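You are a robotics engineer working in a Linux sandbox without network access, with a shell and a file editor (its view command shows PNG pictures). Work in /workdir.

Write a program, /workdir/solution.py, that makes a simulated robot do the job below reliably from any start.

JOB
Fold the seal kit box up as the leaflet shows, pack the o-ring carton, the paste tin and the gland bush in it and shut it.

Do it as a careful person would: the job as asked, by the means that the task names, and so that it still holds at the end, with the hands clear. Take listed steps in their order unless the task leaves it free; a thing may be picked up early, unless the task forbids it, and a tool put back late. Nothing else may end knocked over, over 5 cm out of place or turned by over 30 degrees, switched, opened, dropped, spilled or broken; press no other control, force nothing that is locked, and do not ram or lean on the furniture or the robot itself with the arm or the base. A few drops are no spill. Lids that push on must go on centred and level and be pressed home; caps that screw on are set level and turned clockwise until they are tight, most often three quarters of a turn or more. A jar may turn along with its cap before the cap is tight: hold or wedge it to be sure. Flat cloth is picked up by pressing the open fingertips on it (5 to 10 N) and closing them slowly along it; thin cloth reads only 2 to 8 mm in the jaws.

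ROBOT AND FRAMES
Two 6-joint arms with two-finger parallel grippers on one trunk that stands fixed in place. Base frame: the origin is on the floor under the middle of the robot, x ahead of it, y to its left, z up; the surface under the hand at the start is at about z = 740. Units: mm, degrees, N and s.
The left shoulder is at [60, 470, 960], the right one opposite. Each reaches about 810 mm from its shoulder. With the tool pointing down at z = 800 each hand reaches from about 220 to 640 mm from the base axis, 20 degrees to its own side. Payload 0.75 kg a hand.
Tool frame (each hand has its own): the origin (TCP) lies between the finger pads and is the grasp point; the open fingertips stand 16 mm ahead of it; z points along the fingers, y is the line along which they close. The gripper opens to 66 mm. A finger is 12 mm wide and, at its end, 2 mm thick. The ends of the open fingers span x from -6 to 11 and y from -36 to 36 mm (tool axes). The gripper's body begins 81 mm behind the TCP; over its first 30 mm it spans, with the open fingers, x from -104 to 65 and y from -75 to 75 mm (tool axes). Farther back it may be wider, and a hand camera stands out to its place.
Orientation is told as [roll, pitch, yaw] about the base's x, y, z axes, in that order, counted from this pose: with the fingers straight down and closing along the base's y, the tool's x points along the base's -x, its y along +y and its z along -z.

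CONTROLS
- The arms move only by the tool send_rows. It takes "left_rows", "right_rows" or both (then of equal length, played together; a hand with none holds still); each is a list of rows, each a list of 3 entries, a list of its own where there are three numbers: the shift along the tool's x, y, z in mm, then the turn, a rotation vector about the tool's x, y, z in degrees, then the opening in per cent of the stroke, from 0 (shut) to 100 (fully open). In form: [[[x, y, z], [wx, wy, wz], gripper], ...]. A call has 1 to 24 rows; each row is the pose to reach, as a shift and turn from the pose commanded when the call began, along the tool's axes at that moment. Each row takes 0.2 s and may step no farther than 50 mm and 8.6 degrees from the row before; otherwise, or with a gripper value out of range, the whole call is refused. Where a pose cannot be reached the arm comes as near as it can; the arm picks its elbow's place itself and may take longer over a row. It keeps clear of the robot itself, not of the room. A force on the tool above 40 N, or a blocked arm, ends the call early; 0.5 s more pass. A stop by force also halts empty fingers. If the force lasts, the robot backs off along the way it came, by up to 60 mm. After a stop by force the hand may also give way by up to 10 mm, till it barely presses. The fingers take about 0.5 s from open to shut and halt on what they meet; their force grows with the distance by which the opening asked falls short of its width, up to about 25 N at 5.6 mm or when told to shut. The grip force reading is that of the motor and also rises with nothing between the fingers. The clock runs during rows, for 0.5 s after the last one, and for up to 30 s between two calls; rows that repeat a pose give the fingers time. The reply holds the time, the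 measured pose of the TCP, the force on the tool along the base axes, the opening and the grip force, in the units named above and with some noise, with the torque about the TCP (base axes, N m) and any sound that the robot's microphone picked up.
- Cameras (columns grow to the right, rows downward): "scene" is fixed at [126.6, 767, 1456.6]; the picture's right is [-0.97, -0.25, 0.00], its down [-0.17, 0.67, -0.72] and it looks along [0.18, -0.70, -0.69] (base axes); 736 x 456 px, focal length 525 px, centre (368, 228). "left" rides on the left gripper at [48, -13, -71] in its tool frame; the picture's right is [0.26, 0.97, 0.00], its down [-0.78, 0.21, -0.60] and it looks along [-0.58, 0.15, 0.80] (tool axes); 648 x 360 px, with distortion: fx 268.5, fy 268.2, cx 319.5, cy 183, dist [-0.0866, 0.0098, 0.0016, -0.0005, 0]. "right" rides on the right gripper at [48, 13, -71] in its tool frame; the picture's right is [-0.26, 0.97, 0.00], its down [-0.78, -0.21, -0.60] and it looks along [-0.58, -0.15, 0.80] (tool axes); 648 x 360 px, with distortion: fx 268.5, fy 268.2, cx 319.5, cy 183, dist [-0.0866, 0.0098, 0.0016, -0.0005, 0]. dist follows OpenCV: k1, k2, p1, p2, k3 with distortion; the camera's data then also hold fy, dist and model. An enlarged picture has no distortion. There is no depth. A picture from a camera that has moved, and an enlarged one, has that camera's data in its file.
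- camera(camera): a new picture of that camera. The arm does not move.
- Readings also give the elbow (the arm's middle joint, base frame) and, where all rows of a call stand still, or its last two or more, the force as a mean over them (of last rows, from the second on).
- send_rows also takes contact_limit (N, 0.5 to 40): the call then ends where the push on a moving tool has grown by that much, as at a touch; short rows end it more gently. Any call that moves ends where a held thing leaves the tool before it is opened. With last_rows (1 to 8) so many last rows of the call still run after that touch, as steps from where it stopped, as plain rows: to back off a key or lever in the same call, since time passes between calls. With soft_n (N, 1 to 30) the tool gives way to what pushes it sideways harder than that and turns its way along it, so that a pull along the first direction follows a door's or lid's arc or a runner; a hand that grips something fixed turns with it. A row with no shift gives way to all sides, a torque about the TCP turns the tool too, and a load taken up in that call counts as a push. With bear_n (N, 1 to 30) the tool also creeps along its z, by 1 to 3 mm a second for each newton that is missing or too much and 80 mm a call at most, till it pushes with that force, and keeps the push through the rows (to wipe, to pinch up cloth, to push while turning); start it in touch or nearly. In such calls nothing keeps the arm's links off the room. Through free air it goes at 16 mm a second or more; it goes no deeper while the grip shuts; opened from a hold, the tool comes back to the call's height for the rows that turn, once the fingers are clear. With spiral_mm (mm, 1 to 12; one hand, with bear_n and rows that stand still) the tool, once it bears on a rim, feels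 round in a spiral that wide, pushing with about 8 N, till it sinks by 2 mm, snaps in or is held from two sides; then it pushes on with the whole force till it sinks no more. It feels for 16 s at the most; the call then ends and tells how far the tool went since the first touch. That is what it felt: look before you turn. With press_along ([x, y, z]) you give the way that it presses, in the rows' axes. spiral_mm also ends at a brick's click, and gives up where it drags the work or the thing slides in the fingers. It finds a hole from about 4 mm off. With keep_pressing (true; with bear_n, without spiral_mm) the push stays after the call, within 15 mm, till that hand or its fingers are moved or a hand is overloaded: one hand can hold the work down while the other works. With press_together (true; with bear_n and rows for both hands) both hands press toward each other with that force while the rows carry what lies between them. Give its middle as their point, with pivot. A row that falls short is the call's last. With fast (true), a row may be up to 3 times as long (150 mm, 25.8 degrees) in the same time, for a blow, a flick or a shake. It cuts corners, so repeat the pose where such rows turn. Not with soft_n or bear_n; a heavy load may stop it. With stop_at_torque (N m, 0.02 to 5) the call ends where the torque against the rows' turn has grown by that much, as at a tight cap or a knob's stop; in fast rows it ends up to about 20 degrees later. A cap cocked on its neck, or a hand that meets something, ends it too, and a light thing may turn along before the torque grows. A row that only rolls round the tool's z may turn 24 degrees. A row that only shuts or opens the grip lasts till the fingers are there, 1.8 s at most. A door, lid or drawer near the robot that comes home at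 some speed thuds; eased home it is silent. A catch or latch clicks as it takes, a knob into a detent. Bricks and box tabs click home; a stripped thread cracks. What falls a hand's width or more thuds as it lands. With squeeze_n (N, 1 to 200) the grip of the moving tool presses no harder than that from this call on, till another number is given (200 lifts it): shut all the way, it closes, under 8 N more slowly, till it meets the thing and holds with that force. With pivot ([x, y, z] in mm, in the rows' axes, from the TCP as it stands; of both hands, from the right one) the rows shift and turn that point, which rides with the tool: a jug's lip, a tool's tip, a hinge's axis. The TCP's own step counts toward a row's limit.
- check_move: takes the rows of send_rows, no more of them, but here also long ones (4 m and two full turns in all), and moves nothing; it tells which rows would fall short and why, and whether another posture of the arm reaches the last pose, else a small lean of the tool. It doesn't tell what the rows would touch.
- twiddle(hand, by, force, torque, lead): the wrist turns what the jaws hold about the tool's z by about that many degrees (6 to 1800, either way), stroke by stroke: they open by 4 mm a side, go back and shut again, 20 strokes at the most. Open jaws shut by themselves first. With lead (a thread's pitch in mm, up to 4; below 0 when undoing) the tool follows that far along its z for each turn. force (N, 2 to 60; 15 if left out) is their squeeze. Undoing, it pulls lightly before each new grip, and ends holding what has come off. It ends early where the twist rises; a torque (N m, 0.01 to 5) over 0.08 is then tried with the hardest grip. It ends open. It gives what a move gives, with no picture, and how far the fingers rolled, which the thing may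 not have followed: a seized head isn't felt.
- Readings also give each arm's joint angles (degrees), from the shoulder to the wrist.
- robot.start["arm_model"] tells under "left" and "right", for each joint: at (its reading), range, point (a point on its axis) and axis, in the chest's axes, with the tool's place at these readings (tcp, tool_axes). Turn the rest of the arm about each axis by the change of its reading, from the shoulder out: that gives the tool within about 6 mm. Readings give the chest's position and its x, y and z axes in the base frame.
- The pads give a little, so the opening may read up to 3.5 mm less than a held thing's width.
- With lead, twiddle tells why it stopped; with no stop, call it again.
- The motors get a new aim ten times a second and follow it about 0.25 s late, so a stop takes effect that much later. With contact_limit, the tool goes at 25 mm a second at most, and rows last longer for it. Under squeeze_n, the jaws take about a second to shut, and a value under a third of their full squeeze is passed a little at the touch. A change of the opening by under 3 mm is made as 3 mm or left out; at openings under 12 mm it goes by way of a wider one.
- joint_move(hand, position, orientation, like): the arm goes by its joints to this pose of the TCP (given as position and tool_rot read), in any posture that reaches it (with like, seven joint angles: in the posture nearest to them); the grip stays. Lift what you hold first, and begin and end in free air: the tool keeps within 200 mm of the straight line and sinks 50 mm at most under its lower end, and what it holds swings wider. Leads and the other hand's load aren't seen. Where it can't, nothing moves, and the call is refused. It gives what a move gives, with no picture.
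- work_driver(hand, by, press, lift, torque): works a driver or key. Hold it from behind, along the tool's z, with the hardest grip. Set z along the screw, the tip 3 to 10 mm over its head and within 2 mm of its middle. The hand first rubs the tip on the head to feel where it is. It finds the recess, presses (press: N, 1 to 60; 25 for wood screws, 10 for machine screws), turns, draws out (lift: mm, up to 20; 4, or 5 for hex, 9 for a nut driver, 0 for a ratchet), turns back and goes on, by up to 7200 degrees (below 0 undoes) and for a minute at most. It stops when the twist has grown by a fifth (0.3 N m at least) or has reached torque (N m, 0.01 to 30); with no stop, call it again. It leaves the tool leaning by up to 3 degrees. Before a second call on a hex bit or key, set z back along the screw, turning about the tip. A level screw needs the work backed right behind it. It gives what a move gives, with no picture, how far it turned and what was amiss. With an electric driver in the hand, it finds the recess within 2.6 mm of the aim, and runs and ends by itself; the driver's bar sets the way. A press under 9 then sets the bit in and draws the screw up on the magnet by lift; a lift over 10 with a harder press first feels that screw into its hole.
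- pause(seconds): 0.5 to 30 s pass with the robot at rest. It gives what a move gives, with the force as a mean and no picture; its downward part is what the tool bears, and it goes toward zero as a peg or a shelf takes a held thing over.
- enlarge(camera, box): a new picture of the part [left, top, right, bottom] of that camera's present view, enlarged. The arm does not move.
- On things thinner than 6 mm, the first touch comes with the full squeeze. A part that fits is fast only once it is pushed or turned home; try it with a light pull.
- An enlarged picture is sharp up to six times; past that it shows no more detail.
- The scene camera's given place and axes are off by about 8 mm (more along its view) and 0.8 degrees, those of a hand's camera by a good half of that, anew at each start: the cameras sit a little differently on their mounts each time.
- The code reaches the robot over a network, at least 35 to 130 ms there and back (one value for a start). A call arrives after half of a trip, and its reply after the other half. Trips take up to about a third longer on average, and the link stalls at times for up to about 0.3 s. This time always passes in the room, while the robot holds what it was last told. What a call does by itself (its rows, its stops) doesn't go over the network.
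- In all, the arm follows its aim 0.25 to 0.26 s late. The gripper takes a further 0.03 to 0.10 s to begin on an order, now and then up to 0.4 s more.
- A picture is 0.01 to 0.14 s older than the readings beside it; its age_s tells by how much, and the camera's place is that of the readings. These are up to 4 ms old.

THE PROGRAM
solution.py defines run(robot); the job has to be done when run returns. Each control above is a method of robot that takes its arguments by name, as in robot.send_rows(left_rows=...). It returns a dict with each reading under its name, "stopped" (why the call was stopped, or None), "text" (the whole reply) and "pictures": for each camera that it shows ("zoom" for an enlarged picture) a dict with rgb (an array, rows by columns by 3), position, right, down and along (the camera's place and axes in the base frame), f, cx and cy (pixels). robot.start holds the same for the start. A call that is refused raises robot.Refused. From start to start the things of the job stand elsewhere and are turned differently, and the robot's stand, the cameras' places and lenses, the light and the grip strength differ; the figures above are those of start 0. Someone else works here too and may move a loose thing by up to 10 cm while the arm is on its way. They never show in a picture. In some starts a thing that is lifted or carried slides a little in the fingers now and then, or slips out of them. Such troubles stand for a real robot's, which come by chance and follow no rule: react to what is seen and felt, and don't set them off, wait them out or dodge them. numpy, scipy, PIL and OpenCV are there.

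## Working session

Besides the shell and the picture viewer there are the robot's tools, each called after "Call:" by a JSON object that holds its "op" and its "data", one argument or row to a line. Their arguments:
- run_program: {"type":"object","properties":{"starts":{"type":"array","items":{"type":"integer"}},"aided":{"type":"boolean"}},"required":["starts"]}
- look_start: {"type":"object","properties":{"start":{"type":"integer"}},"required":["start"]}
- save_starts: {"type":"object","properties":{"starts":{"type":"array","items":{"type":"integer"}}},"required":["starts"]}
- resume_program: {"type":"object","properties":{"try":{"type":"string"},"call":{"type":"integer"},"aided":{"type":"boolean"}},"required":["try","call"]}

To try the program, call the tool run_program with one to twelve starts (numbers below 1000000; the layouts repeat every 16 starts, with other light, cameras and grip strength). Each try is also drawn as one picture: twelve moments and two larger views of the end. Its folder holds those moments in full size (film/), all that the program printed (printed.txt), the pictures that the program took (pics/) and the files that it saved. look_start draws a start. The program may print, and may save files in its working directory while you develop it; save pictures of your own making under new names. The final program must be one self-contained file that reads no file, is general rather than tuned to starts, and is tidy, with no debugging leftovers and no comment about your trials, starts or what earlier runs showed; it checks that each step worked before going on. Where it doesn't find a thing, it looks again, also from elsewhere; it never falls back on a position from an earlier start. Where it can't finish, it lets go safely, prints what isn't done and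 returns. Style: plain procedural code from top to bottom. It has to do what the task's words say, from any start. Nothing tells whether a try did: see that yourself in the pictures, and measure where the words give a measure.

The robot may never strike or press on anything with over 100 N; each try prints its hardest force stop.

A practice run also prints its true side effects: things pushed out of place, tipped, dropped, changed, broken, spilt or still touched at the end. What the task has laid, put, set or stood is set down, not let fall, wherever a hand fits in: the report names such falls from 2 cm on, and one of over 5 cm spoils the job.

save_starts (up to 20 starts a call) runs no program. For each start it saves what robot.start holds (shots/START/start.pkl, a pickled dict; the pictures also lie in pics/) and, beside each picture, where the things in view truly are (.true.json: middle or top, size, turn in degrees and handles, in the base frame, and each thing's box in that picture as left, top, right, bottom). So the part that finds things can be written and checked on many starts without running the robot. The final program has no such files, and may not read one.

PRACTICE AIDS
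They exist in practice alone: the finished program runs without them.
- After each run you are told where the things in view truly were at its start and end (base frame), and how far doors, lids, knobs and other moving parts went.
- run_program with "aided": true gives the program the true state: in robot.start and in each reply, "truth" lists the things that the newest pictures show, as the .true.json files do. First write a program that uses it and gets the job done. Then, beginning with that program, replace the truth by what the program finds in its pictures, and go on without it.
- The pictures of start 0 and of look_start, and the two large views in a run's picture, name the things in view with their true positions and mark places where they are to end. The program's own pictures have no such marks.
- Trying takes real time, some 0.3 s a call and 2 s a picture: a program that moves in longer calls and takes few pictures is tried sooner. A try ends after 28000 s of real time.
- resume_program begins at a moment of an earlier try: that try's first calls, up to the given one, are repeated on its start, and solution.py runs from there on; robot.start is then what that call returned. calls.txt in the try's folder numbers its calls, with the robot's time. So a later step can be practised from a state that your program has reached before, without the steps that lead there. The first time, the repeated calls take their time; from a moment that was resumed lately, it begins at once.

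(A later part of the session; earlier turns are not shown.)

```bash
cd /workdir; cat dev/g_ears.py dev/h_front.py dev/i_lid.py
```

```text
# ---------------------------------------------------------------- folding a panel that stands free, with the box held

FLOOR_SPOTS = [(0, 30), (0, -30), (-30, 40), (30, 40), (-30, -40), (0, 60), (0, -55), (0, -110), (0, -165), (-35, -170), (35, -170), (0, 110), (0, 170)]


def panel_grip(point, bearing, side):
    """Tool pose in a panel's frame with the fingertips at a point of it, pointing along a bearing in its plane."""
    z = np.array([cos(bearing), sin(bearing), 0])
    return tip_at(np.r_[point, CARD / 2], np.column_stack([np.cross(UP * side, z), UP * side, z]))


def grip_poses(key, grip, angles):
    return [panel_poses(S["box"], {**S["angles"], key: a})[key] @ grip for a in angles]


def plan_turn(key, peak, grips, holders):
    start = max(S["angles"][key], -20)
    things = [(s, 0) for s in box_shape((key,), True) + item_shapes()]
    for grip in grips:
        for h in HANDS:
            poses = grip_poses(key, grip, np.linspace(start, peak, 7))
            ends = [T @ pose([0, 0, d]) for T in grip_poses(key, grip, (start, peak * KEEPS)) for d in (-40, 0)]
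            qs = postures(h, poses, 3, things)
            wide = qs and postures(h, ends, 24, things)
            holder = wide and holders(OTHER[h], swept(h, qs + wide, 24))
            if holder:
                return h, grip, holder
    return None


def turn_panel(h, key, grip, peak):
    """Take a panel by its faces, turn it far past its place, keep it there till the crease sets, and ease it back."""
    start = max(S["angles"][key], -20)
    T = grip_poses(key, grip, [start])[0]
    go(h, ik(h, T @ pose([0, 0, -40])), (24 + 1.3 * (start - S["angles"][key])) / 0.66)
    play({h: through(h, [T @ pose([0, 0, -22])], step=8)})
    settle(h)
    play({h: through(h, [T], step=7) + [(ik(h, T), 0, NONE)] * 4}, squeeze_n=200)
    note(key, h, "pinched", S[h]["width"], tr())
    if 0.8 < S[h]["width"] < 7 and play({h: through(h, grip_poses(key, grip, np.linspace(start, peak, 24)[1:]), step=30)}):
        take_readings(S["robot"].pause(seconds=20))
        note("held", S[h]["width"], tr())
        play({h: through(h, grip_poses(key, grip, np.linspace(peak, peak * KEEPS, 10)[1:]), step=30)})
        S["angles"][key] = KEEPS * peak
    let_go(h, 24)


def fold_ear(key, peak):
    out, along = (1 if "far" in key else -1), (1 if "back" in key else -1)
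    grips = [panel_grip((out * 123.5, along * 113), 90 + out * 90 + lean_by, side) for lean_by in (0, 15, -15) for side in (1, -1)]
    h, grip, holder = with_room(lambda: plan_turn(key, peak, grips, lambda o, things: plan_holder(o, FLOOR_SPOTS, things)))
    park(h)
    hold_down(OTHER[h], holder)
    turn_panel(h, key, grip, peak)
    lift_off(OTHER[h])


# ---------------------------------------------------------------- the front wall

INSIDE_SPOTS = [(0, 20), (-30, 30), (30, 30), (0, 45), (-30, 50)]


def strip_angles():
    return np.array([S["angles"][k] for k in STRIP])


def on_strip(angles, u, radius, out=0.0):
    """In the box's frame: a point off the inner wall's outer face, at a distance from its crease."""
    return tf(panel_poses(np.eye(4), dict(zip(STRIP, angles)))["inner"], [u, -139.4 - radius, -out])


def across(point, tilt, hold, finger, width):
    """Pose astride the front wall, tilted outward, with the outer (1) or inner (-1) fingertip at a point of the box."""
    return jaw(S["box"] @ pose(NONE, rz(-90)), rz(90) @ point, -tilt, hold, finger, width)


def plan_strip(poses, width, tilts, spots):
    """The right hand's way of doing a run of poses, and the left hand's hold on the floor meanwhile."""
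    things = [(s, 2) for s in box_shape(STRIP, True)] + [(s, 3) for s in item_shapes()]
    for cant in (0, 14, -14, 26, -26):
        for tilt in tilts:
            for u in spots:
                for side in (1, -1):
                    qs = postures("right", poses(u, tilt, (side, cant)), width, things)
                    holder = qs and plan_holder("left", INSIDE_SPOTS, swept("right", qs, width))
                    if holder:
                        return u, tilt, (side, cant), holder
    return None


def raise_front():
    """With a finger under its end, swing the front strip up against the sides."""
    start = strip_angles()

    def at(u, tilt, hold, share, out=0.0):
        bent = start + (np.array([93, 16, 16]) - start) * [min(1.0, share * 1.15), share, share]
        edge, slope = on_strip(bent, u, 51.2, out), max(bent.sum(), 90 - tilt)
        under = min(20.0, (on_strip(start, u, 51.2)[2] - 4) / sin(max(start.sum(), 90 - tilt)))
        return across(edge + under * np.array([0, cos(slope), -sin(slope)]), tilt, hold, 1, 66)

    def before(*way):
        return pose(-24 * S["box"][:3, 1]) @ at(*way, 0)

    def poses(*way):
        return [raised(before(*way), 35), before(*way)] + [at(*way, s) for s in (0, 0.3, 0.6, 1)]
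    *way, holder = with_room(lambda: plan_strip(poses, 66, (40, 48, 30), (0, -25, 25, -50, 50)))
    h = "right"
    hold_down("left", holder, 27)
    go(h, ik(h, raised(before(*way), 35)), 100)
    settle(h)
    play({h: through(h, [before(*way)] + [at(*way, s) for s in np.linspace(0, 1, 17)])})
    note("raised", tr())
    take_readings(S["robot"].pause(seconds=15))
    play({h: through(h, [at(*way, s) for s in np.linspace(1, 0.5, 7)] + [at(*way, 0.5, 10), at(*way, 0.5, 10) @ pose([0, 0, -35])])})
    lift_off("left")
    S["angles"]["front"] = 50.0
    look("front", (S["box"], dict(S["angles"], front=start[0])))


def astride(u, tilt, hold, stage):
    """Pose and opening of the hand as it sinks over the double wall, from stage 0 to 3."""
    width, height, share = (np.interp(stage, range(4), k) for k in ([30, 27, 27, 26], [45, 38, 26, 15], [1, 0.8, 0.3, 0]))
    return across(np.array([u, np.interp(stage, [0, 1], [-90, -81]), height - width * sin(tilt * share)]), tilt * share, hold, 1, width), width


def start_roll(poses, width):
    """Hold the floor down and bring the right hand to the first of some poses; tell its way of doing them."""
    *way, holder = with_room(lambda: plan_strip(lambda *way: poses(*way) + [astride(*way, s)[0] for s in range(4)], 34, (24,), (0,)))
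    hold_down("left", holder, 28)
    go("right", ik("right", poses(*way)[0]), width / 0.66)
    settle("right")
    return way


def roll_front():
    """The inner finger rolls the inner wall over the ears while the outer one backs the front wall."""
    h, start = "right", strip_angles()
    knots = np.array([start, [91, *start[1:] + 5], [91, max(45, start[1] + 10), start[2] + 14], [91, 90, start[2] + 20]])

    def over(u, tilt, hold, stage, out=0.0):
        bent = [np.interp(stage, range(4), k) for k in knots.T]
        return across(on_strip(bent, u, 12, out + np.interp(stage, [0, 0.8, 1, 2], [16, 6, 4, 2])), tilt, hold, -1, 34)

    way = start_roll(lambda *way: [raised(over(*way, 0, 12), 45)] + [over(*way, s) for s in range(4)], 34)
    play({h: through(h, [over(*way, 0, 12)] + [over(*way, s) for s in np.linspace(0, 1, 8)], step=8)})
    finger = [4.5, -way[2][0] * 17, 16]
    show(h, "over", finger)
    for stage, force in zip((1.2, 1.5, 1.8, 2.1, 2.4, 2.7, 3, 3, 3, 3), (6, 9, 11, 12, 13, 14, 16, 19, 22, 25)):
        push = S["box"][:3, :3] @ rx(np.interp(stage, [1, 2, 3], [45, 18, 5])) @ (-UP * force)
        play({h: [(ik(h, over(*way, stage)), 34 / 0.66, push)] * 2})
        show(h, f"f{force}", finger)
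        if tf(inv(S["box"]) @ here(h), finger)[2] < 46:
            break
    seat(h, way, force / 2)


def roll_again():
    """With the outer finger behind its ridge, bring a front wall that has sprung half open upright, and roll it anew."""
    h, start = "right", S["angles"]["front"]

    def behind(u, tilt, hold, angle, out=0.0):
        ridge, slope = tf(panel_poses(np.eye(4), {"front": angle})["front"], [u, -133, -out]), max(angle, 50)
        return across(ridge + 14 * np.array([0, cos(slope), -sin(slope)]), 40, hold, 1, 66)

    def before(*way):
        return pose(-18 * S["box"][:3, 1]) @ behind(*way, start)

    way = start_roll(lambda *way: [raised(before(*way), 45), before(*way), behind(*way, start), behind(*way, 93)], 66)
    play({h: through(h, [before(*way)] + [behind(*way, a) for a in np.linspace(start, 93, 9)], step=8)})
    show(h, "upright")
    for share in np.linspace(0, 1, 9)[1:]:
        width, tilt = 66 - 38 * share, 40 - 21 * share
        T = across(np.array([way[0], -80.5, 39 - 10 * share]), tilt, way[2], 1, width)
        play({h: [(ik(h, T), width / 0.66, -UP * 6 * share)] * 2})
        show(h, "again")
    seat(h, way, 5, 1)


def clamp(h, way):
    """Sink the fingers deep astride the double wall and shut them, lifting till its tabs clear the floor; tell whether it closed."""
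    T, width = astride(*way, 3)
    for force in (0, 5, 10, 14, 18, 22):
        play({h: [(ik(h, T), (width - 1) / 0.66, -UP * force)] * 3})
        show(h, f"sink{force}")
        if tf(inv(S["box"]) @ here(h), TIP)[2] < 21:
            break
    for rise in (3, 7, 11, 15, 19, 23):
        play({h: [(ik(h, raised(T, rise)), 0, UP * rise / 3)] * 3}, squeeze_n=200)
        show(h, f"up{rise}")
        if S[h]["width"] < 9.5:
            return S[h]["width"] > 5
    return False


def seat(h, way, push, first=0):
    """Clamp the double wall; then hold it lightly and push it down till its tabs click."""
    for stages in np.linspace(first, 3, 13)[1:].reshape(4, 3):
        play({h: [(ik(h, T), (w - 1) / 0.66, -UP * np.interp(s, [0, 1, 3], [push, 3, 0])) for s in stages for T, w in [astride(*way, s)]]})
        show(h, "down")
    astride_it = tf(inv(S["box"]) @ here(h), TIP)[2] < 42
    if astride_it and any(clamp(h, way) for _ in range(3)):
        T = pose(here(h)[:3, 3], aimed(h)[:3, :3])
        play({h: [(ik(h, T), 0, NONE)] * 5}, squeeze_n=10)
        for force in (6, 10, 14, 17, 20, 23, 26, 29):
            if S["clicks"] >= 2 or not play({h: [(ik(h, T), 0, -UP * force)] * 3}):
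                break
            show(h, f"seat{force}")
        play({h: [(ik(h, T), 0, -UP * 4)] * 2})
    let_go(h, 27, 60)
    lift_off(OTHER[h])
    look_at_roll()


def look_at_roll():
    """See whether the double wall stands or has sprung open."""
    sprung = [(S["box"], dict(S["angles"], front=55.0, top=top, inner=30.0)) for top in (5.0, 45.0)]
    S["angles"].update(dict.fromkeys(LOCKED, 89.7))
    look("inner", *sprung)
    if is_rolled(S["angles"]):
        S["angles"].update(dict.fromkeys(LOCKED, 89.7))
    else:
        S["clicks"] = 0


def press_ridge():
    """Press on top of the double wall till it is square."""
    def plan():
        for tilt in (0, 12, -12, 22, -22):
            for h in HANDS[::-1]:
                for side in (1, -1):
                    T = jaw(S["box"], [0, -77, 55 + SKIN], tilt, (side, 0), 1, 0)
                    qs = postures(h, [raised(T, 25), T], 0, neighbours(STRIP + FRONT_EARS))
                    if qs:
                        return h, qs
    h, qs = with_room(plan)
    park(OTHER[h])
    go(h, qs[0], 0)
    play({h: through(h, [raised(fk(h, qs[1]), 7)], step=6)})
    settle(h)
    for f in (0, 5, 10, 15, 20, 24, 28):
        play({h: [(qs[1], 0, -UP * f)] * 3})
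        show(h, f"ridge{f}")
    take_readings(S["robot"].pause(seconds=15))
    show(h, "held")
    lift_off(h)
    look_at_roll()


# ---------------------------------------------------------------- the back wall and the lid

def plan_rock(turns):
    """A hold on the double front wall with which the tray can be turned about the back wall's crease."""
    for cant in (0, 14, -14, 26, -26):
        for h in HANDS:
            for u in (0, -35, 35):
                for side in (1, -1):
                    T = across(np.array([u, -78, 26]), 0, (side, cant), 1, 0)
                    grasp = inv(S["box"]) @ T
                    things = [(s, 4) for s in item_shapes()]
                    ends = [rocked(S["box"], a) @ grasp @ pose([0, 0, -50]) for a in (0, turns[-1])]
                    way = np.concatenate([np.linspace(a, b, 6) for a, b in zip((0, *turns), turns)])
                    if postures(h, [rocked(S["box"], a) @ grasp for a in way], 10, things) and postures(h, ends, 34, things):
                        return h, grasp
    return None


def rock(tilts):
    """Take the tray by its double wall and turn it about the back wall's crease, which is kept down on the table.

    With two tilts, it is held at the first till the crease sets, and then eased back to the second."""
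    turns = np.array(tilts) - floor_tilt()
    h, grasp = with_room(lambda: plan_rock(turns))
    start = S["box"]
    crease = tf(start, [0, 81.6, 0])

    def rows(a, b, force):
        poses = [rocked(start, c) @ grasp for c in np.linspace(a, b, int(abs(b - a) / 4) + 2)]
        return [(ik(h, T), 0, np.r_[-UP * force, np.cross(crease - tf(T, TIP), -UP * force) / 1000]) for T in poses]

    park(OTHER[h])
    go(h, ik(h, start @ grasp @ pose([0, 0, -50])), 34 / 0.66)
    play({h: through(h, [start @ grasp @ pose([0, 0, -35])], step=8)})
    settle(h)
    play({h: through(h, [start @ grasp], step=7) + [(ik(h, start @ grasp), 0, NONE)] * 4}, squeeze_n=200)
    note("rock: width", S[h]["width"], tr())
    if 5 < S[h]["width"] < 14 and play({h: rows(0, turns[0], 3)}) and len(turns) > 1:
        take_readings(S["robot"].pause(seconds=20))
        note("held", S[h]["width"], tr())
        play({h: rows(*turns, 1)})
        S["angles"]["back"] = 40.0
    note("rocked", S[h]["width"], tr())
    let_go(h, 34, 50)
    flat, tipped = footing(), rocked(footing(), max(S["angles"]["back"], 20))
    S["box"], other = (tipped, flat) if tilts[-1] else (flat, tipped)
    look("back", (other, S["angles"]))


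def on_lid(back, lid, out=3.0):
    """In the box's frame: a point off the lid's outer face, near its front."""
    return tf(panel_poses(np.eye(4), {"back": back, "lid": lid})["lid"], [0, 257, -out])


def on_flap(lid, flap, out=4.5):
    """In the box's frame: a point off the flap's outer face, with the back wall upright."""
    return tf(panel_poses(np.eye(4), {"back": 90, "lid": lid, "flap": flap})["flap"], [0, 309, -out])


def plan_shut():
    """The left hand's way of pushing the lid over, and the right hand's hold on the front wall and way of tucking the flap."""
    back, lid, flap = (S["angles"][k] for k in ("back", "lid", "flap"))
    stages = [(back, lid, 30), (back, lid, 14), (max(back, 60), lid, 6), (88, lid + 6, 4), (90, max(lid, 30)), (90, 56),
              (90, 66), (90, 73), (90, 80), (90, 90)]
    tucks = [on_flap(56, min(flap, 90), 30), on_flap(56, min(flap, 90), 12), on_flap(56, 113), on_flap(66, 113), on_flap(73, 113), on_flap(78, 107)]
    things = [(s, 3) for s in item_shapes()]
    for tilt, other in ((0, 0), (12, 0), (-12, 0), (0, 12), (0, -12), (12, 12), (-12, -12), (22, 12), (-22, -12)):
        for side in (1, -1):
            poses = [S["box"] @ tip_at(on_lid(*stage), ry(-tilt) @ rx(-cant) @ lean(0, 0, 90 * side))
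                     for stage, cant in zip(stages, (50, 50, 48, 42, 40, 38, 38, 38, 38, 25))]
            qs = postures("left", poses, 0, things)
            for turned in (1, -1) if qs else ():
                T = jaw(S["box"], [0, -81, 54 + SKIN], other, (turned, 40), 1, 0)
                pushes = [tip_at(tf(S["box"], p), T[:3, :3]) for p in tucks]
                hold = postures("right", [raised(T, 25), T], 0, things + swept("left", qs[4:6], 0))
                if hold and all(postures("right", [P], 0, things + swept("left", [q], 0)) for P, q in zip(pushes, [qs[5]] * 2 + qs[5:])):
                    return poses, hold, pushes
    return None


def shut_lid():
    """The left hand pushes the lid over while the right one holds the front wall, and then tucks the flap in behind it."""
    poses, hold, pushes = with_room(plan_shut)
    h, o = "left", "right"
    park(h)
    go(o, hold[0], 0)
    play({o: through(o, [raised(fk(o, hold[1]), 7)], step=6)})
    settle(o)
    play({o: [(hold[1], 0, -UP * f) for f in (0, 0, 4, 8, 12, 12)]})
    show(o, "hold")
    go(h, ik(h, poses[0]), 0)
    settle(h)
    for i, T in enumerate(poses[1:6]):
        play({h: through(h, [T], step=8, push=-UP * np.interp(i, [2, 4], [0, 2]))})
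        show(h, f"lid{i}", TIP)
    lift_off(o)
    play({o: through(o, pushes[:2], step=8)})
    show(o, "before", TIP)
    play({o: through(o, pushes[2:3], step=4)})
    show(o, "tucked", TIP)
    for T, P in zip(poses[6:9], pushes[3:]):
        A, B = aimed(h), aimed(o)
        play({h: [(ik(h, blend(A, T, s)), 0, -2 * UP) for s in np.linspace(0, 1, 6)[1:]],
              o: [(ik(o, blend(B, P, s)), 0, NONE) for s in np.linspace(0, 1, 6)[1:]]})
        show(h, "down", TIP); show(o, "down", TIP)
    lift_off(o)
    show(h, "free", TIP)
    home = here(h)[2, 3] - aimed(h)[2, 3] < 6 and press_home(h, poses[-1])
    lift_off(h)
    show(h, "off", TIP)
    look_at_lid(home)


def press_home(h, T):
    """Press the lid down and keep it there till its creases set; tell whether it went home."""
    push = S["box"][:3, :3] @ [0, -0.15, -1]
    for force in (2, 5, 9, 14, 19, 24):
        moving = play({h: through(h, [T], step=5, push=force * push) + [(ik(h, T), 0, force * push)] * 2})
        show(h, f"home{force}", TIP)
        if not moving or here(h)[2, 3] - T[2, 3] > 12:
            return False
    take_readings(S["robot"].pause(seconds=20))
    show(h, "held", TIP)
    return here(h)[2, 3] - T[2, 3] < 4


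def look_at_lid(home):
    """See whether the lid is down or has sprung open."""
    before = S["angles"]
    guesses = [dict(before, back=88.5, lid=92.0, flap=87.0), dict(before, back=80.0, lid=70.0), before, dict(before, back=52.0, lid=45.0)]
    S["angles"] = guesses.pop(0 if home else -1)
    look("lid", *[(S["box"], angles) for angles in guesses])


def is_shut():
    """Whether the lid lies level on the tray, with nothing of what is packed to be seen."""
    angles, middle = S["angles"], S["box"][:2, 3]
    if angles["back"] < 80 or angles["back"] + angles["lid"] < 173 or min(angles[k] for k in family("lid")) < 60:
        return False
    views = survey("right", middle, 300) + survey("left", middle, 300)
    scores = [seek(name, views, np.r_[middle - 90, middle + 90])[1] for name in list(ITEMS)[:2] if views]
    note("shut?", scores, tr())
    return max(scores, default=0) < 0.2
```

```bash
cd /workdir; cat dev/j_pack.py dev/k_job.py dev/d_track.py
```

```text
# ---------------------------------------------------------------- packing

SQUEEZE = {"o-ring carton": 7, "paste tin": 12, "gland bush": 12}
TRAY_SPOTS = sorted(product(range(-48, 49, 12), range(-40, 45, 12)), key=lambda s: -s[0] - 1.5 * s[1])
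HANDY_SPOTS = sorted(product(range(260, 480, 30), range(-260, -140, 25)), key=lambda s: np.hypot(s[0] - 330, s[1] + 200))
SLACK = 9           # how much wider than a thing the fingers open in the tray


def item_grasp(T, R):
    """Tool pose with the fingertips on both sides of a thing, just over what it stands on."""
    return pose(T[:3, 3] + UP * (10 + 5 * abs(R[2, 0])) - R @ [4.5, 0, 10], R)


def carry_poses(A, B):
    """From a grasp up, over the tray's walls and down to another."""
    high = [raised(T, TABLE + 85 - T[2, 3]) for T in (A, B)]
    return [A, *(blend(*high, s) for s in np.linspace(0, 1, 7)), B]


def ways_to_pick(name):
    """For each hand, tilt and roll with which a thing can be set down: the grasps, at that tilt or a little more, that take it."""
    start, things, ways = S["items"][name], [(s, 4) for s in item_shapes(name)], {}
    for h, tilt, roll in product(HANDS[::-1], (0, 12, 24, 36), (0, 180)):
        bearings = homeward(h, start[:3, 3]) + np.array(sorted(range(-90, 91, 10), key=abs))
        grasps = [item_grasp(start, lean(b, tilt, roll)) for b in (yaw_of(start) + np.array([0, 180]) if name == "o-ring carton" else bearings)]
        ways[h, tilt, roll] = [T for T in grasps if postures(h, [T, T @ pose([0, 0, -40])], 66, things, 0)][::3]
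    return {(h, tilt, roll): grasps + ways.get((h, tilt + 12, roll), []) for (h, tilt, roll), grasps in ways.items()}


def way_to(name, picks, point):
    """The hand, its poses and the thing's pose at the end, for taking a thing to a point in the tray or on the bench."""
    width, others, to_box = ITEMS[name][1] + SLACK, item_shapes(name), inv(S["box"])
    things, tips, inside = [(s, 3) for s in box_shape(standing=True) + others], join(*fingers(width))[2], in_tray(pose(point))
    for turn, h in product((0, 15, -15, 30, -30, 45, -45, 60, -60), HANDS[::-1]):
        bearing = yaw_of(S["box"]) + 15 * round((homeward(h, point) - yaw_of(S["box"])) / 15) + turn
        end = pose(point, rz(bearing))
        body = moved(end, ITEM_SHAPES[name])
        if inside and (np.abs(tf(to_box, body[2])[:, :2] - [0, 2]) > [72, 62]).any() or any(gap(body, s) < 6 for s in others):
            continue
        if not inside and any(gap(body, s) < 30 for s in others + box_shape() + [s for s, _ in S["fixtures"]]):
            continue
        for (hand, tilt, roll), grasps in picks.items():
            if hand == h and grasps:
                T = item_grasp(end, lean(bearing, tilt, roll))
                low = np.array([p for p in tf(to_box @ T, tips) if p[2] < 56])
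                if (not inside or (np.abs(low[:, :2]) < [80, 71]).all()) and postures(h, [T], width, things):
                    for A in grasps:
                        if postures(h, [A], 66, things, 0) and postures(h, carry_poses(A, T), width, things, 0):
                            return h, carry_poses(A, T), end
    return None


def plan_packing(names):
    """A way of packing the first of some things, as far into the tray as can be, that leaves room for the others."""
    name, start = names[0], S["items"][names[0]]
    if start.tobytes() not in S["picks"]:
        S["picks"][start.tobytes()] = ways_to_pick(name)
    ways = (way_to(name, S["picks"][start.tobytes()], tf(S["box"], [*spot, CARD])) for spot in TRAY_SPOTS)
    for way in islice(filter(None, ways), 6):
        S["items"][name] = way[2]
        rest = len(names) == 1 or plan_packing(names[1:])
        S["items"][name] = start
        if rest:
            return way
    return None


def find_item(name):
    """Look for a thing where it was last seen, then all over the bench; tell whether it was found."""
    last, views = S["items"].get(name, pose([420, -130, TABLE])), []
    spots = [last[:2, 3], last[:2, 3], (300, -140), (450, -150), (590, -150), (450, 20), S["box"][:2, 3], (300, 20)]
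    for i, spot in enumerate(spots):
        views += survey("left" if i == 1 or spot[1] > 0 and i else "right", spot, 280 if i < 2 else 340)
        barred = [S["fixtures"][1][0]] + item_shapes(name)
        area = np.r_[last[:2, 3] - 25, last[:2, 3] + 25] if i == 0 else (190, -380, 740, 330)
        T, score = seek(name, views, area, barred=barred) if views else (None, 0)
        note("item", name, i, T if T is None else T[:2, 3], score)
        if score > (0.45 if i < 3 and not in_tray(last) else 0.3):
            S["items"][name] = raised(T, CARD * in_tray(T))
            return True
    return False


def is_packed(name):
    """Whether a thing lies on the tray's floor, clear of where the wings and the tuck flap go."""
    body = moved(inv(S["box"]) @ S["items"][name], ITEM_SHAPES[name])
    return (np.abs(body[2][:, :2] - [0, 4]) < [75, 69]).all()


def carry(h, name, poses):
    """Take a held thing from the first pose through the others; tell whether it got there."""
    for leg in (poses[1:2], poses[2:-1], [raised(poses[-1], 24)], poses[-1:]):
        if leg[0] is poses[-1]:
            settle(h)
        if not play({h: through(h, leg, step=6 if len(leg) == 1 else 14)}, resume=0) or not is_held(h, name):
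            return False
    return True


def is_held(h, name):
    return abs(S[h]["width"] - ITEMS[name][1] + 1) < 5


def move_item(name, h, poses, end):
    """Take a thing and set it down elsewhere; if it meets something on the way, it is put back."""
    start = S["items"][name]
    park(OTHER[h])
    go(h, ik(h, poses[0] @ pose([0, 0, -60])), 100)
    T, score = seek(name, [take_picture(h)], np.r_[start[:2, 3] - 20, start[:2, 3] + 20], start[2, 3])
    note("over", name, T[:2, 3] - start[:2, 3], score)
    if score < 0.3 or apart(T, start)[0] > 5:
        return
    play({h: through(h, [poses[0] @ pose([0, 0, -28])], step=8)})
    settle(h)
    play({h: through(h, poses[:1], step=6)})
    play({h: [(S[h]["aim"], 0, NONE)] * 8}, resume=0, squeeze_n=SQUEEZE[name])
    note("grasp", name, S[h]["width"])
    if is_held(h, name) and carry(h, name, poses):
        S["items"][name] = end
    elif is_held(h, name):
        nearest = min(range(2, len(poses) - 1), key=lambda i: apart(poses[i], here(h))[0])
        carry(h, name, [here(h), *poses[nearest::-1]])
    note("carried", S[h]["width"], S["items"][name] is end)
    let_go(h, min(66, max(ITEMS[name][1], S[h]["width"]) + SLACK - 1), 70)
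    look("floor")


def put_aside():
    """Move the loose thing that is most in the box's way to where it is easy to take; tell whether there was one."""
    unhandy = [k for k, T in S["items"].items() if not in_tray(T) and (T[1, 3] > -130 or T[0, 3] > 500)]
    for name in sorted(unhandy, key=lambda k: -S["items"][k][1, 3]):
        picks = find_item(name) and ways_to_pick(name)
        way = picks and next(filter(None, (way_to(name, picks, np.r_[spot, TABLE]) for spot in HANDY_SPOTS)), None)
        if way:
            note("aside", name, way[2][:2, 3])
            move_item(name, *way)
            return True
    return False


def pack(name):
    for _ in range(6):
        if not find_item(name):
            raise Failed(f"the {name} was not found")
        if is_packed(name):
            return
        names = [name] + [k for k in ITEMS if k != name and k in S["items"] and not is_packed(k)]
        move_item(name, *with_room(lambda: plan_packing(names), (350, 55, 8), 15))
    raise Failed(f"the {name} could not be packed")


# ---------------------------------------------------------------- the job

def fold_sides():
    flat = [key for key in ("far", "near") if S["angles"][key] < 80]
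    if len(flat) == 2 and not plan_stroke("far") and plan_stroke("near"):
        flat.reverse()
    for i, key in enumerate(flat):
        S["wish"] = {"near": (395, 200, 3), "far": (370, 210, 5)}[key] if i else None
        fold(key, overfold, 149, 85)
        mark(key)


def fold_ears():
    S["wish"] = (370, 210, 5)
    for key in ("far back ear", "near back ear", *FRONT_EARS):
        fold(key, fold_ear, 148, 80)


def fold_front():
    silent = 0
    for _ in range(9):
        angles = S["angles"]
        silent += is_rolled(angles) and S["clicks"] < 2
        if is_rolled(angles) and (S["clicks"] >= 2 or silent > 2):
            press_ridge()
            if is_rolled(S["angles"]):
                return
        elif angles["top"] + angles["inner"] > 65 and angles["front"] > 20:
            mark("sprung")
            S["wish"] = (345, 60, 20)
            roll_again()
        elif angles["front"] < 35:
            start_crease("inner")
            mark("started")
            raise_front()
        else:
            mark("raised")
            S.update(wish=(345, 60, 20), clicks=0)
            roll_front()
    raise Failed("the double wall's tabs do not click home")


def fold_back():
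    S["wish"] = (390, 70, 3)
    for _ in range(4):
        if floor_tilt() > 25:
            return
        rock((96, 56))
    raise Failed("the back wall's crease does not set")


def fold_lid_flaps():
    for key, peak, least in (("far wing", 150, 83), ("near wing", 150, 83), ("flap", 138, 74)):
        fold(key, overfold, peak, least)
        mark(key)


def pack_all():
    for _ in range(3):
        if floor_tilt() > 5:
            rock((0,))
    if floor_tilt() > 5:
        raise Failed("the tray does not lie flat")
    for name in ITEMS:
        pack(name)
        mark(name)


def shut_box():
    for _ in range(4):
        shut_lid()
        if is_shut():
            return
        if S["angles"]["back"] + S["angles"]["lid"] > 173:
            look_at_lid(False)
    raise Failed("the lid does not stay shut")


STEPS = (("finding the box", find_blank), ("finding the things", find_things), ("folding the sides up", fold_sides),
         ("folding the ears in", fold_ears), ("rolling the front wall", fold_front), ("folding the back wall up", fold_back),
         ("folding the wings and the flap in", fold_lid_flaps), ("packing", pack_all), ("shutting the lid", shut_box))


def withdraw():
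    """Let go of whatever the hands hold or press on, and take them away."""
    for h in HANDS:
        try:
            if here(h)[2, 3] < TABLE + 170:
                let_go(h, min(66, S[h]["width"] + 20))
            park(h)
        except (Failed, S["robot"].Refused) as trouble:
            print(trouble)


def do_step(step):
    """Do a step, starting it anew from a fresh look if it goes wrong; tell what went wrong last, if it was not done."""
    for attempt in range(3):
        try:
            if attempt and step is not find_blank:
                look("floor")
            return step()
        except (Failed, S["robot"].Refused) as trouble:
            reason = str(trouble)
            note("TROUBLE", reason)
            S.update(wish=None, spare=0)
            withdraw()
    return reason


def run(robot):
    begin(robot)
    for i, (_, step) in enumerate(STEPS):
        reason = do_step(step)
        if reason:
            print(f"Stopped because {reason}. Not done: {', '.join(name for name, _ in STEPS[i:])}.")
            return
    withdraw()
    print("The box is folded, packed and shut.")


# ---------------------------------------------------------------- following the box as it is folded

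KEYS = list(PANELS)
CHANCE = 0.42       # the strength that an edge has to pass to speak for a guess


def make_edges():
    """Points on the panels' outlines: the panel's number, the point, the outward normal, and the number of the crease or -1."""
    found = []
    for key, point, normal, off in zip(*rim_points(5.0)):
        on = [k for k in KEYS[1:] if off < 3 and key in (k, PANELS[k][0]) and abs(np.cross(np.r_[PANELS[k][2], 0], point - np.r_[PANELS[k][1], 0])[2]) < 1.5]
        found.append((KEYS.index(key), point * [1, 1, 0.5], normal, KEYS.index(on[0]) if on else -1))
    return [np.array(column) for column in zip(*found)]


def make_faces():
    """For each panel, a map in steps of 1 mm of where it is."""
    faces = np.zeros((len(KEYS), 540, 290), np.uint8)
    for face, key in zip(faces, KEYS):
        cv2.fillPoly(face, [np.round(np.array(PANELS[key][3]) + [145, 200]).astype(np.int32)], 1)
    return np.array([cv2.erode(face, np.ones((3, 3))) for face in faces])


EDGES, FACES = make_edges(), make_faces()


def family(key):
    """A panel with all that hang on it."""
    return [key] + [k for child in KEYS if PANELS[child][0] == key for k in family(child)]


def stacked(box, angles):
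    poses = panel_poses(box, angles)
    return np.array([poses[k] for k in KEYS])


def placed(poses, panels, points):
    return np.einsum("nij,nj->ni", poses[panels, :3, :3], points) + poses[panels, :3, 3]


def edges_in_sight(view, box, angles, keys=KEYS):
    """The edge points of some panels that a camera sees: their panels' numbers, and their places and outward normals on them."""
    poses, folds = stacked(box, angles), np.array([angles[k] for k in KEYS] + [0.0])
    use = np.isin(EDGES[0], [KEYS.index(k) for k in keys if k not in FRONT_EARS or not is_rolled(angles)]) & ((EDGES[3] < 0) | (folds[EDGES[3]] > 30))
    panels, points, normals, creases = (column[use] for column in EDGES)
    frames = np.linalg.inv(poses)
    eyes = frames[:, :3, :3] @ view["pose"][:3, 3] + frames[:, :3, 3]
    sight = eyes[panels] - points
    face = np.sign(sight[:, 2:])
    points = points + face * UP * np.where((creases >= 0) | ((sight * normals).sum(1) < 0), 1.5, -1.2)[:, None]
    points = points + normals * np.where(face > 0, -1.5, 1.0) * np.tan(np.radians(folds[creases].clip(0, 100) / 2))[:, None]
    world = placed(poses, panels, points)
    local = world @ frames[:, :3, :3].transpose(0, 2, 1) + frames[:, None, :3, 3]
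    rays = eyes[:, None] - local
    share = (CARD / 2 - local[..., 2]) / (rays[..., 2] + 1e-6)
    x, y = ((local[..., i] + share * rays[..., i] + shift).clip(0, size).round().astype(int) for i, shift, size in ((0, 145, 289), (1, 200, 539)))
    hidden = (FACES[np.arange(len(KEYS))[:, None], y, x] > 0) & (share > 0.002) & (share < 1)
    seen = ~hidden.any(0) & past_platform(view, world)
    return panels[seen], points[seen], normals[seen]


def with_slopes(view):
    """The view with its camera's pose, and with how fast brightness and brownness change across its picture."""
    rgb, brown = balanced(view), brownness(view)
    slopes = [cv2.Sobel(image, cv2.CV_32F, *way) / 8 for image in (np.log(rgb[..., 0] + 0.05), brown) for way in ((1, 0), (0, 1))]
    free = cv2.erode(view["free"].astype(np.float32), np.ones((7, 7)))
    return dict(view, pose=camera_pose(view), slopes=np.dstack(slopes), where=np.dstack([free, cv2.dilate(brown, np.ones((7, 7)))]))


def edge_lines(view, poses, edges):
    """Where edge points lie in a picture, and the directions across their edges."""
    panels, points, normals = edges
    p, ahead = (project(view, view["pose"], placed(poses, panels, P)) for P in (points, points + np.cross(UP, normals)))
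    n = (ahead - p) @ [[0, 1], [-1, 0]]
    return p, n / (np.linalg.norm(n, axis=1)[:, None] + 1e-9)


def edge_strength(view, p, n, shifts):
    """How much the picture has of an edge of card at each shift along each line, from 0 to 1, and whether it shows the place."""
    pixels = p[:, None] + n[:, None] * shifts[:, None]
    slopes, where = sample(view["slopes"], pixels), sample(view["where"], pixels)
    across = np.abs((slopes.reshape(*pixels.shape[:2], 2, 2) * n[:, None, None]).sum(3)).sum(2)
    strength = cv2.GaussianBlur(across, (9, 1), 2.0, borderType=cv2.BORDER_REPLICATE) * where[..., 0] * where[..., 1]
    return strength / (strength + 0.04), where[..., 0] > 0.99


def support(views, box, angles, keys=KEYS, slack=2.0):
    """How many edge points of some panels the pictures bear out, and how many they show."""
    borne = shown = 0
    for view in views:
        edges = edges_in_sight(view, box, angles, keys)
        if len(edges[0]):
            strength, free = edge_strength(view, *edge_lines(view, stacked(box, angles), edges), np.arange(-slack, slack + 0.1, 0.5))
            free = free.all(1)
            borne, shown = borne + strength[free].max(1).sum(), shown + free.sum()
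    return borne, shown


def merit(views, box, angles, keys=KEYS):
    borne, shown = support(views, box, angles, keys)
    return borne - CHANCE * shown


def clearness(views, keys=KEYS):
    """The share of some panels' edges that the pictures bear out."""
    borne, shown = support(views, S["box"], S["angles"], keys)
    return borne / shown if shown > 8 else 1.0


def seek_angle(views, key, doubt):
    """Set a panel to the angle that the pictures bear out best; each degree of change has to be worth the doubt."""
    tipped, now = key == "back" and floor_tilt() > 5, S["angles"][key]
    states = [(rocked(footing(), a) if tipped else S["box"], {**S["angles"], key: a})
              for a in (now, *np.arange(-35 if "ear" in key else 0, 125, 2.5))]
    S["box"], S["angles"] = max(states, key=lambda state: merit(views, *state, KEYS if tipped else family(key)) -
                                doubt * min(abs(state[1][key] - now), 30))


def seek_place(views, reach, turn):
    """Shift the box to where the pictures bear its edges out best."""
    ticks, best = np.arange(-reach, reach + 1, 2.0), []
    shifts = np.stack(np.meshgrid(ticks, ticks, [0]), -1).reshape(-1, 3)
    for yaw in np.arange(-turn, turn + 0.1, 1.0):
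        box, total = pose(S["box"][:3, 3], rz(yaw) @ S["box"][:3, :3]), 0
        for view in views:
            edges, poses = edges_in_sight(view, box, S["angles"]), stacked(box, S["angles"])
            p, n = edge_lines(view, poses, edges)
            rates = np.stack([((edge_lines(view, pose(e) @ poses, edges)[0] - p) * n).sum(1) for e in np.eye(3)[:2]], 1)
            steps = np.arange(-3 * reach, 3 * reach + 0.1, 0.5)
            strength, free = edge_strength(view, p, n, steps)
            index = (2 * (rates @ shifts[:, :2].T + 3 * reach)).round().astype(int).clip(0, len(steps) - 1)
            total = total + np.take_along_axis((cv2.dilate(strength, np.ones((1, 5))) - CHANCE) * free, index, 1).sum(0)
        best.append((total.max(), pose(shifts[total.argmax()]) @ box))
    S["box"] = max(best, key=lambda b: b[0])[1]


def fit_box(views, spreads):
    """Refine the box's pose and angles, and the cameras' poses with them, on the edges found near where they should be."""
    start, tilt, before = footing(), floor_tilt(), dict(S["angles"])
    spread = np.r_[10, 10, 4, spreads, np.tile(np.repeat([0.6, 0.15], 3), len(views))]
    x = np.zeros(len(spread))

    def state(x):
        angles = {"floor": 0.0, **{k: before[k] + d for k, d in zip(KEYS[1:], x[3:])}}
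        box = rocked(start @ pose([*x[:2], 0], rz(x[2])), (tilt > 5) * (tilt + angles["back"] - before["back"]))
        return box, angles, [dict(view, pose=view["pose"] @ delta(y)) for view, y in zip(views, x[len(KEYS) + 2:].reshape(-1, 6))]

    for reach in (6, 5, 4, 3):
        box, angles, posed = state(x)
        found = []
        for view in posed:
            edges = edges_in_sight(view, box, angles)
            p, n = edge_lines(view, stacked(box, angles), edges)
            shifts = np.arange(-reach - 1, reach + 1.1, 0.5)
            strength, free = edge_strength(view, p, n, shifts)
            shift, best = best_shift(strength, shifts, 1.5 * reach)
            good = free.all(1) & (best > 0.35)
            found.append((edges[0][good], edges[1][good], (p + n * shift[:, None])[good], n[good]))

        def misses(x):
            box, angles, posed = state(x)
            poses = stacked(box, angles)
            return np.concatenate([((project(view, view["pose"], placed(poses, panels, points)) - targets) * n).sum(1) * 1.5 / reach
                                   for view, (panels, points, targets, n) in zip(posed, found)])
        x = refine(misses, x, spread, 0.6, 1)[0]
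    S["box"], S["angles"], views[:] = state(x)


def track(views, key, box, angles):
    """From a guess, find the box's state in pictures: how well it explains them, how clear they are, and the state."""
    S["box"], S["angles"], views = box, dict(angles), list(views)
    free = [k for k in KEYS[1:] if k not in LOCKED or not is_rolled(angles)]
    seek_place(views, 12, 4)
    for k in free:
        if k != "top" and (k == key or clearness(views, [k]) < 0.55):
            seek_angle(views, k, 0.15 * (k != key))
    fit_box(views, [15 if k == key and k in free else 3 if k in free else 0.1 for k in KEYS[1:]])
    angles = {k: 0.0 if a < 6 and angles[k] == 0 and k != key else max(a, -35 if "ear" in k else 0) for k, a in S["angles"].items()}
    return merit(views, S["box"], angles), clearness(views), S["box"], angles


# For each view of the box: the hand, and the swings, tilts and rolls from which it may look.
BOX_VIEWS = (("left", [(0, -10, 0), (0, 21, 180), (0, 0, 0), (0, 10, 0)]),
             ("left", [(swing, tilt, 0) for tilt in (20, 12, 30) for swing in (0, -20, 20)]),
             ("right", [(0, 15, 0), (0, 25, 0), (20, 30, 0), (0, 40, 0), (-20, 40, 0)]))


def view_box(h, ways, key, whole=False):
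    """A list with a picture of the floor and a panel, enlarged unless the whole view is asked for; empty if none can be taken."""
    poses = panel_poses(S["box"], S["angles"])
    keys = {"floor", key, *(STRIP if key in STRIP else ("lid", "flap") if key in family("back") else ())}
    points = np.vstack([tf(poses[k], SLABS[k][2]) for k in keys])
    park(OTHER[h])
    if not view_from(h, np.r_[(points.min(0) + points.max(0))[:2] / 2, TABLE + 20], 330, ways):
        return []
    around = np.vstack([points + d for d in ([25, 25, 50], [-25, -25, 0], [25, -25, 0], [-25, 25, 50])])
    return [with_slopes(take_picture(h, None if whole else around))]


def look(key, *others):
    """See where the box is and how its panels stand, one above all; others are poses and angles that it may have instead."""
    guesses, more = [(S["box"], S["angles"]), *others], []
    for attempt in range(3):
        start, views = (S["box"], S["angles"]), []
        for h, ways in BOX_VIEWS:
            views += view_box(h, ways, key) if len(views) < 2 + attempt else []
        fits = [track(views, key, *guess) for guess in guesses + more] if views else [(0, 0, *start)]
        slid = pose(max(fits, key=lambda fit: fit[0])[2][:3, 3] * [1, 1, 0] - start[0][:3, 3] * [1, 1, 0])
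        if others and key != "back" and np.linalg.norm(slid[:2, 3]) > 6:
            fits += [track(views, key, slid @ box, angles) for box, angles in guesses]
        _, clear, box, angles = max(fits, key=lambda fit: fit[0])
        note("fits", key, len(views), [(round(float(f[0])), round(float(f[1]), 2)) for f in fits])
        S["box"], S["angles"] = start
        if clear > np.clip(S["clearness"] - 0.07, 0.63, 0.68) - 0.02 * attempt:
            shift_box(box)
            S.update(angles=angles, clearness=clear)
            note_truth(key)
            return
        for view in view_box(*BOX_VIEWS[0], "floor", True):
            more = [(match_box(view, match_box(view, box, angles, 130, 45), angles, 40, 9), angles) for box, angles in guesses]
            shift_box(more[0][0])
    raise Failed("the box was lost from sight")
```

```bash
cd /workdir; ls runs | tail -5; cat tmp/q1.py; R=$(ls -d runs/067*); ls $R | head -30; sed -n '715,730p' $R/calls.txt | cut -c1-400
```

```text
064_start105
064_start98
065_start103
066_start103
067_start98
exec(open('/workdir/tmp/st.py').read())
load("067_start98","look33")
L=pickle.load(open("/workdir/runs/067_start98/log.pkl","rb"))
for r in L:
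    if 716<=r["n"]<=727 or 732<=r["n"]<=737: print(r["n"],r["h"],len(r["rows"]),"told",r["told"][:3,3],"read",r["T"][:3,3],"rot err",vr(r["told"][:3,:3].T@r["T"][:3,:3]),"aim",r["aim"]-S[r["h"]]["offset"],"j",np.delete(r["j"],2), "last row", np.array(r["rows"][-1][0]))
calls.txt
film
film.png
log.pkl
look_018.pkl
look_019.pkl
look_020.pkl
look_021.pkl
look_022.pkl
look_023.pkl
look_024.pkl
look_025.pkl
look_026.pkl
look_027.pkl
look_028.pkl
look_029.pkl
look_030.pkl
look_031.pkl
look_032.pkl
look_033.pkl
look_034.pkl
look_035.pkl
look_036.pkl
look_037.pkl
look_038.pkl
look_039.pkl
marks.pkl
notes.txt
pics
printed.txt
715 1645.6 s send_rows
716 1645.7 s enlarge
717 1647.8 s send_rows
718 1647.8 s enlarge
719 1654.1 s send_rows
720 1655.0 s send_rows
721 1656.1 s send_rows
722 1657.2 s send_rows
723 1658.5 s send_rows
724 1659.7 s send_rows
725 1660.5 s send_rows
726 1662.8 s send_rows
727 1668.3 s send_rows
728 1670.1 s send_rows
729 1670.2 s enlarge
730 1672.4 s send_rows
```

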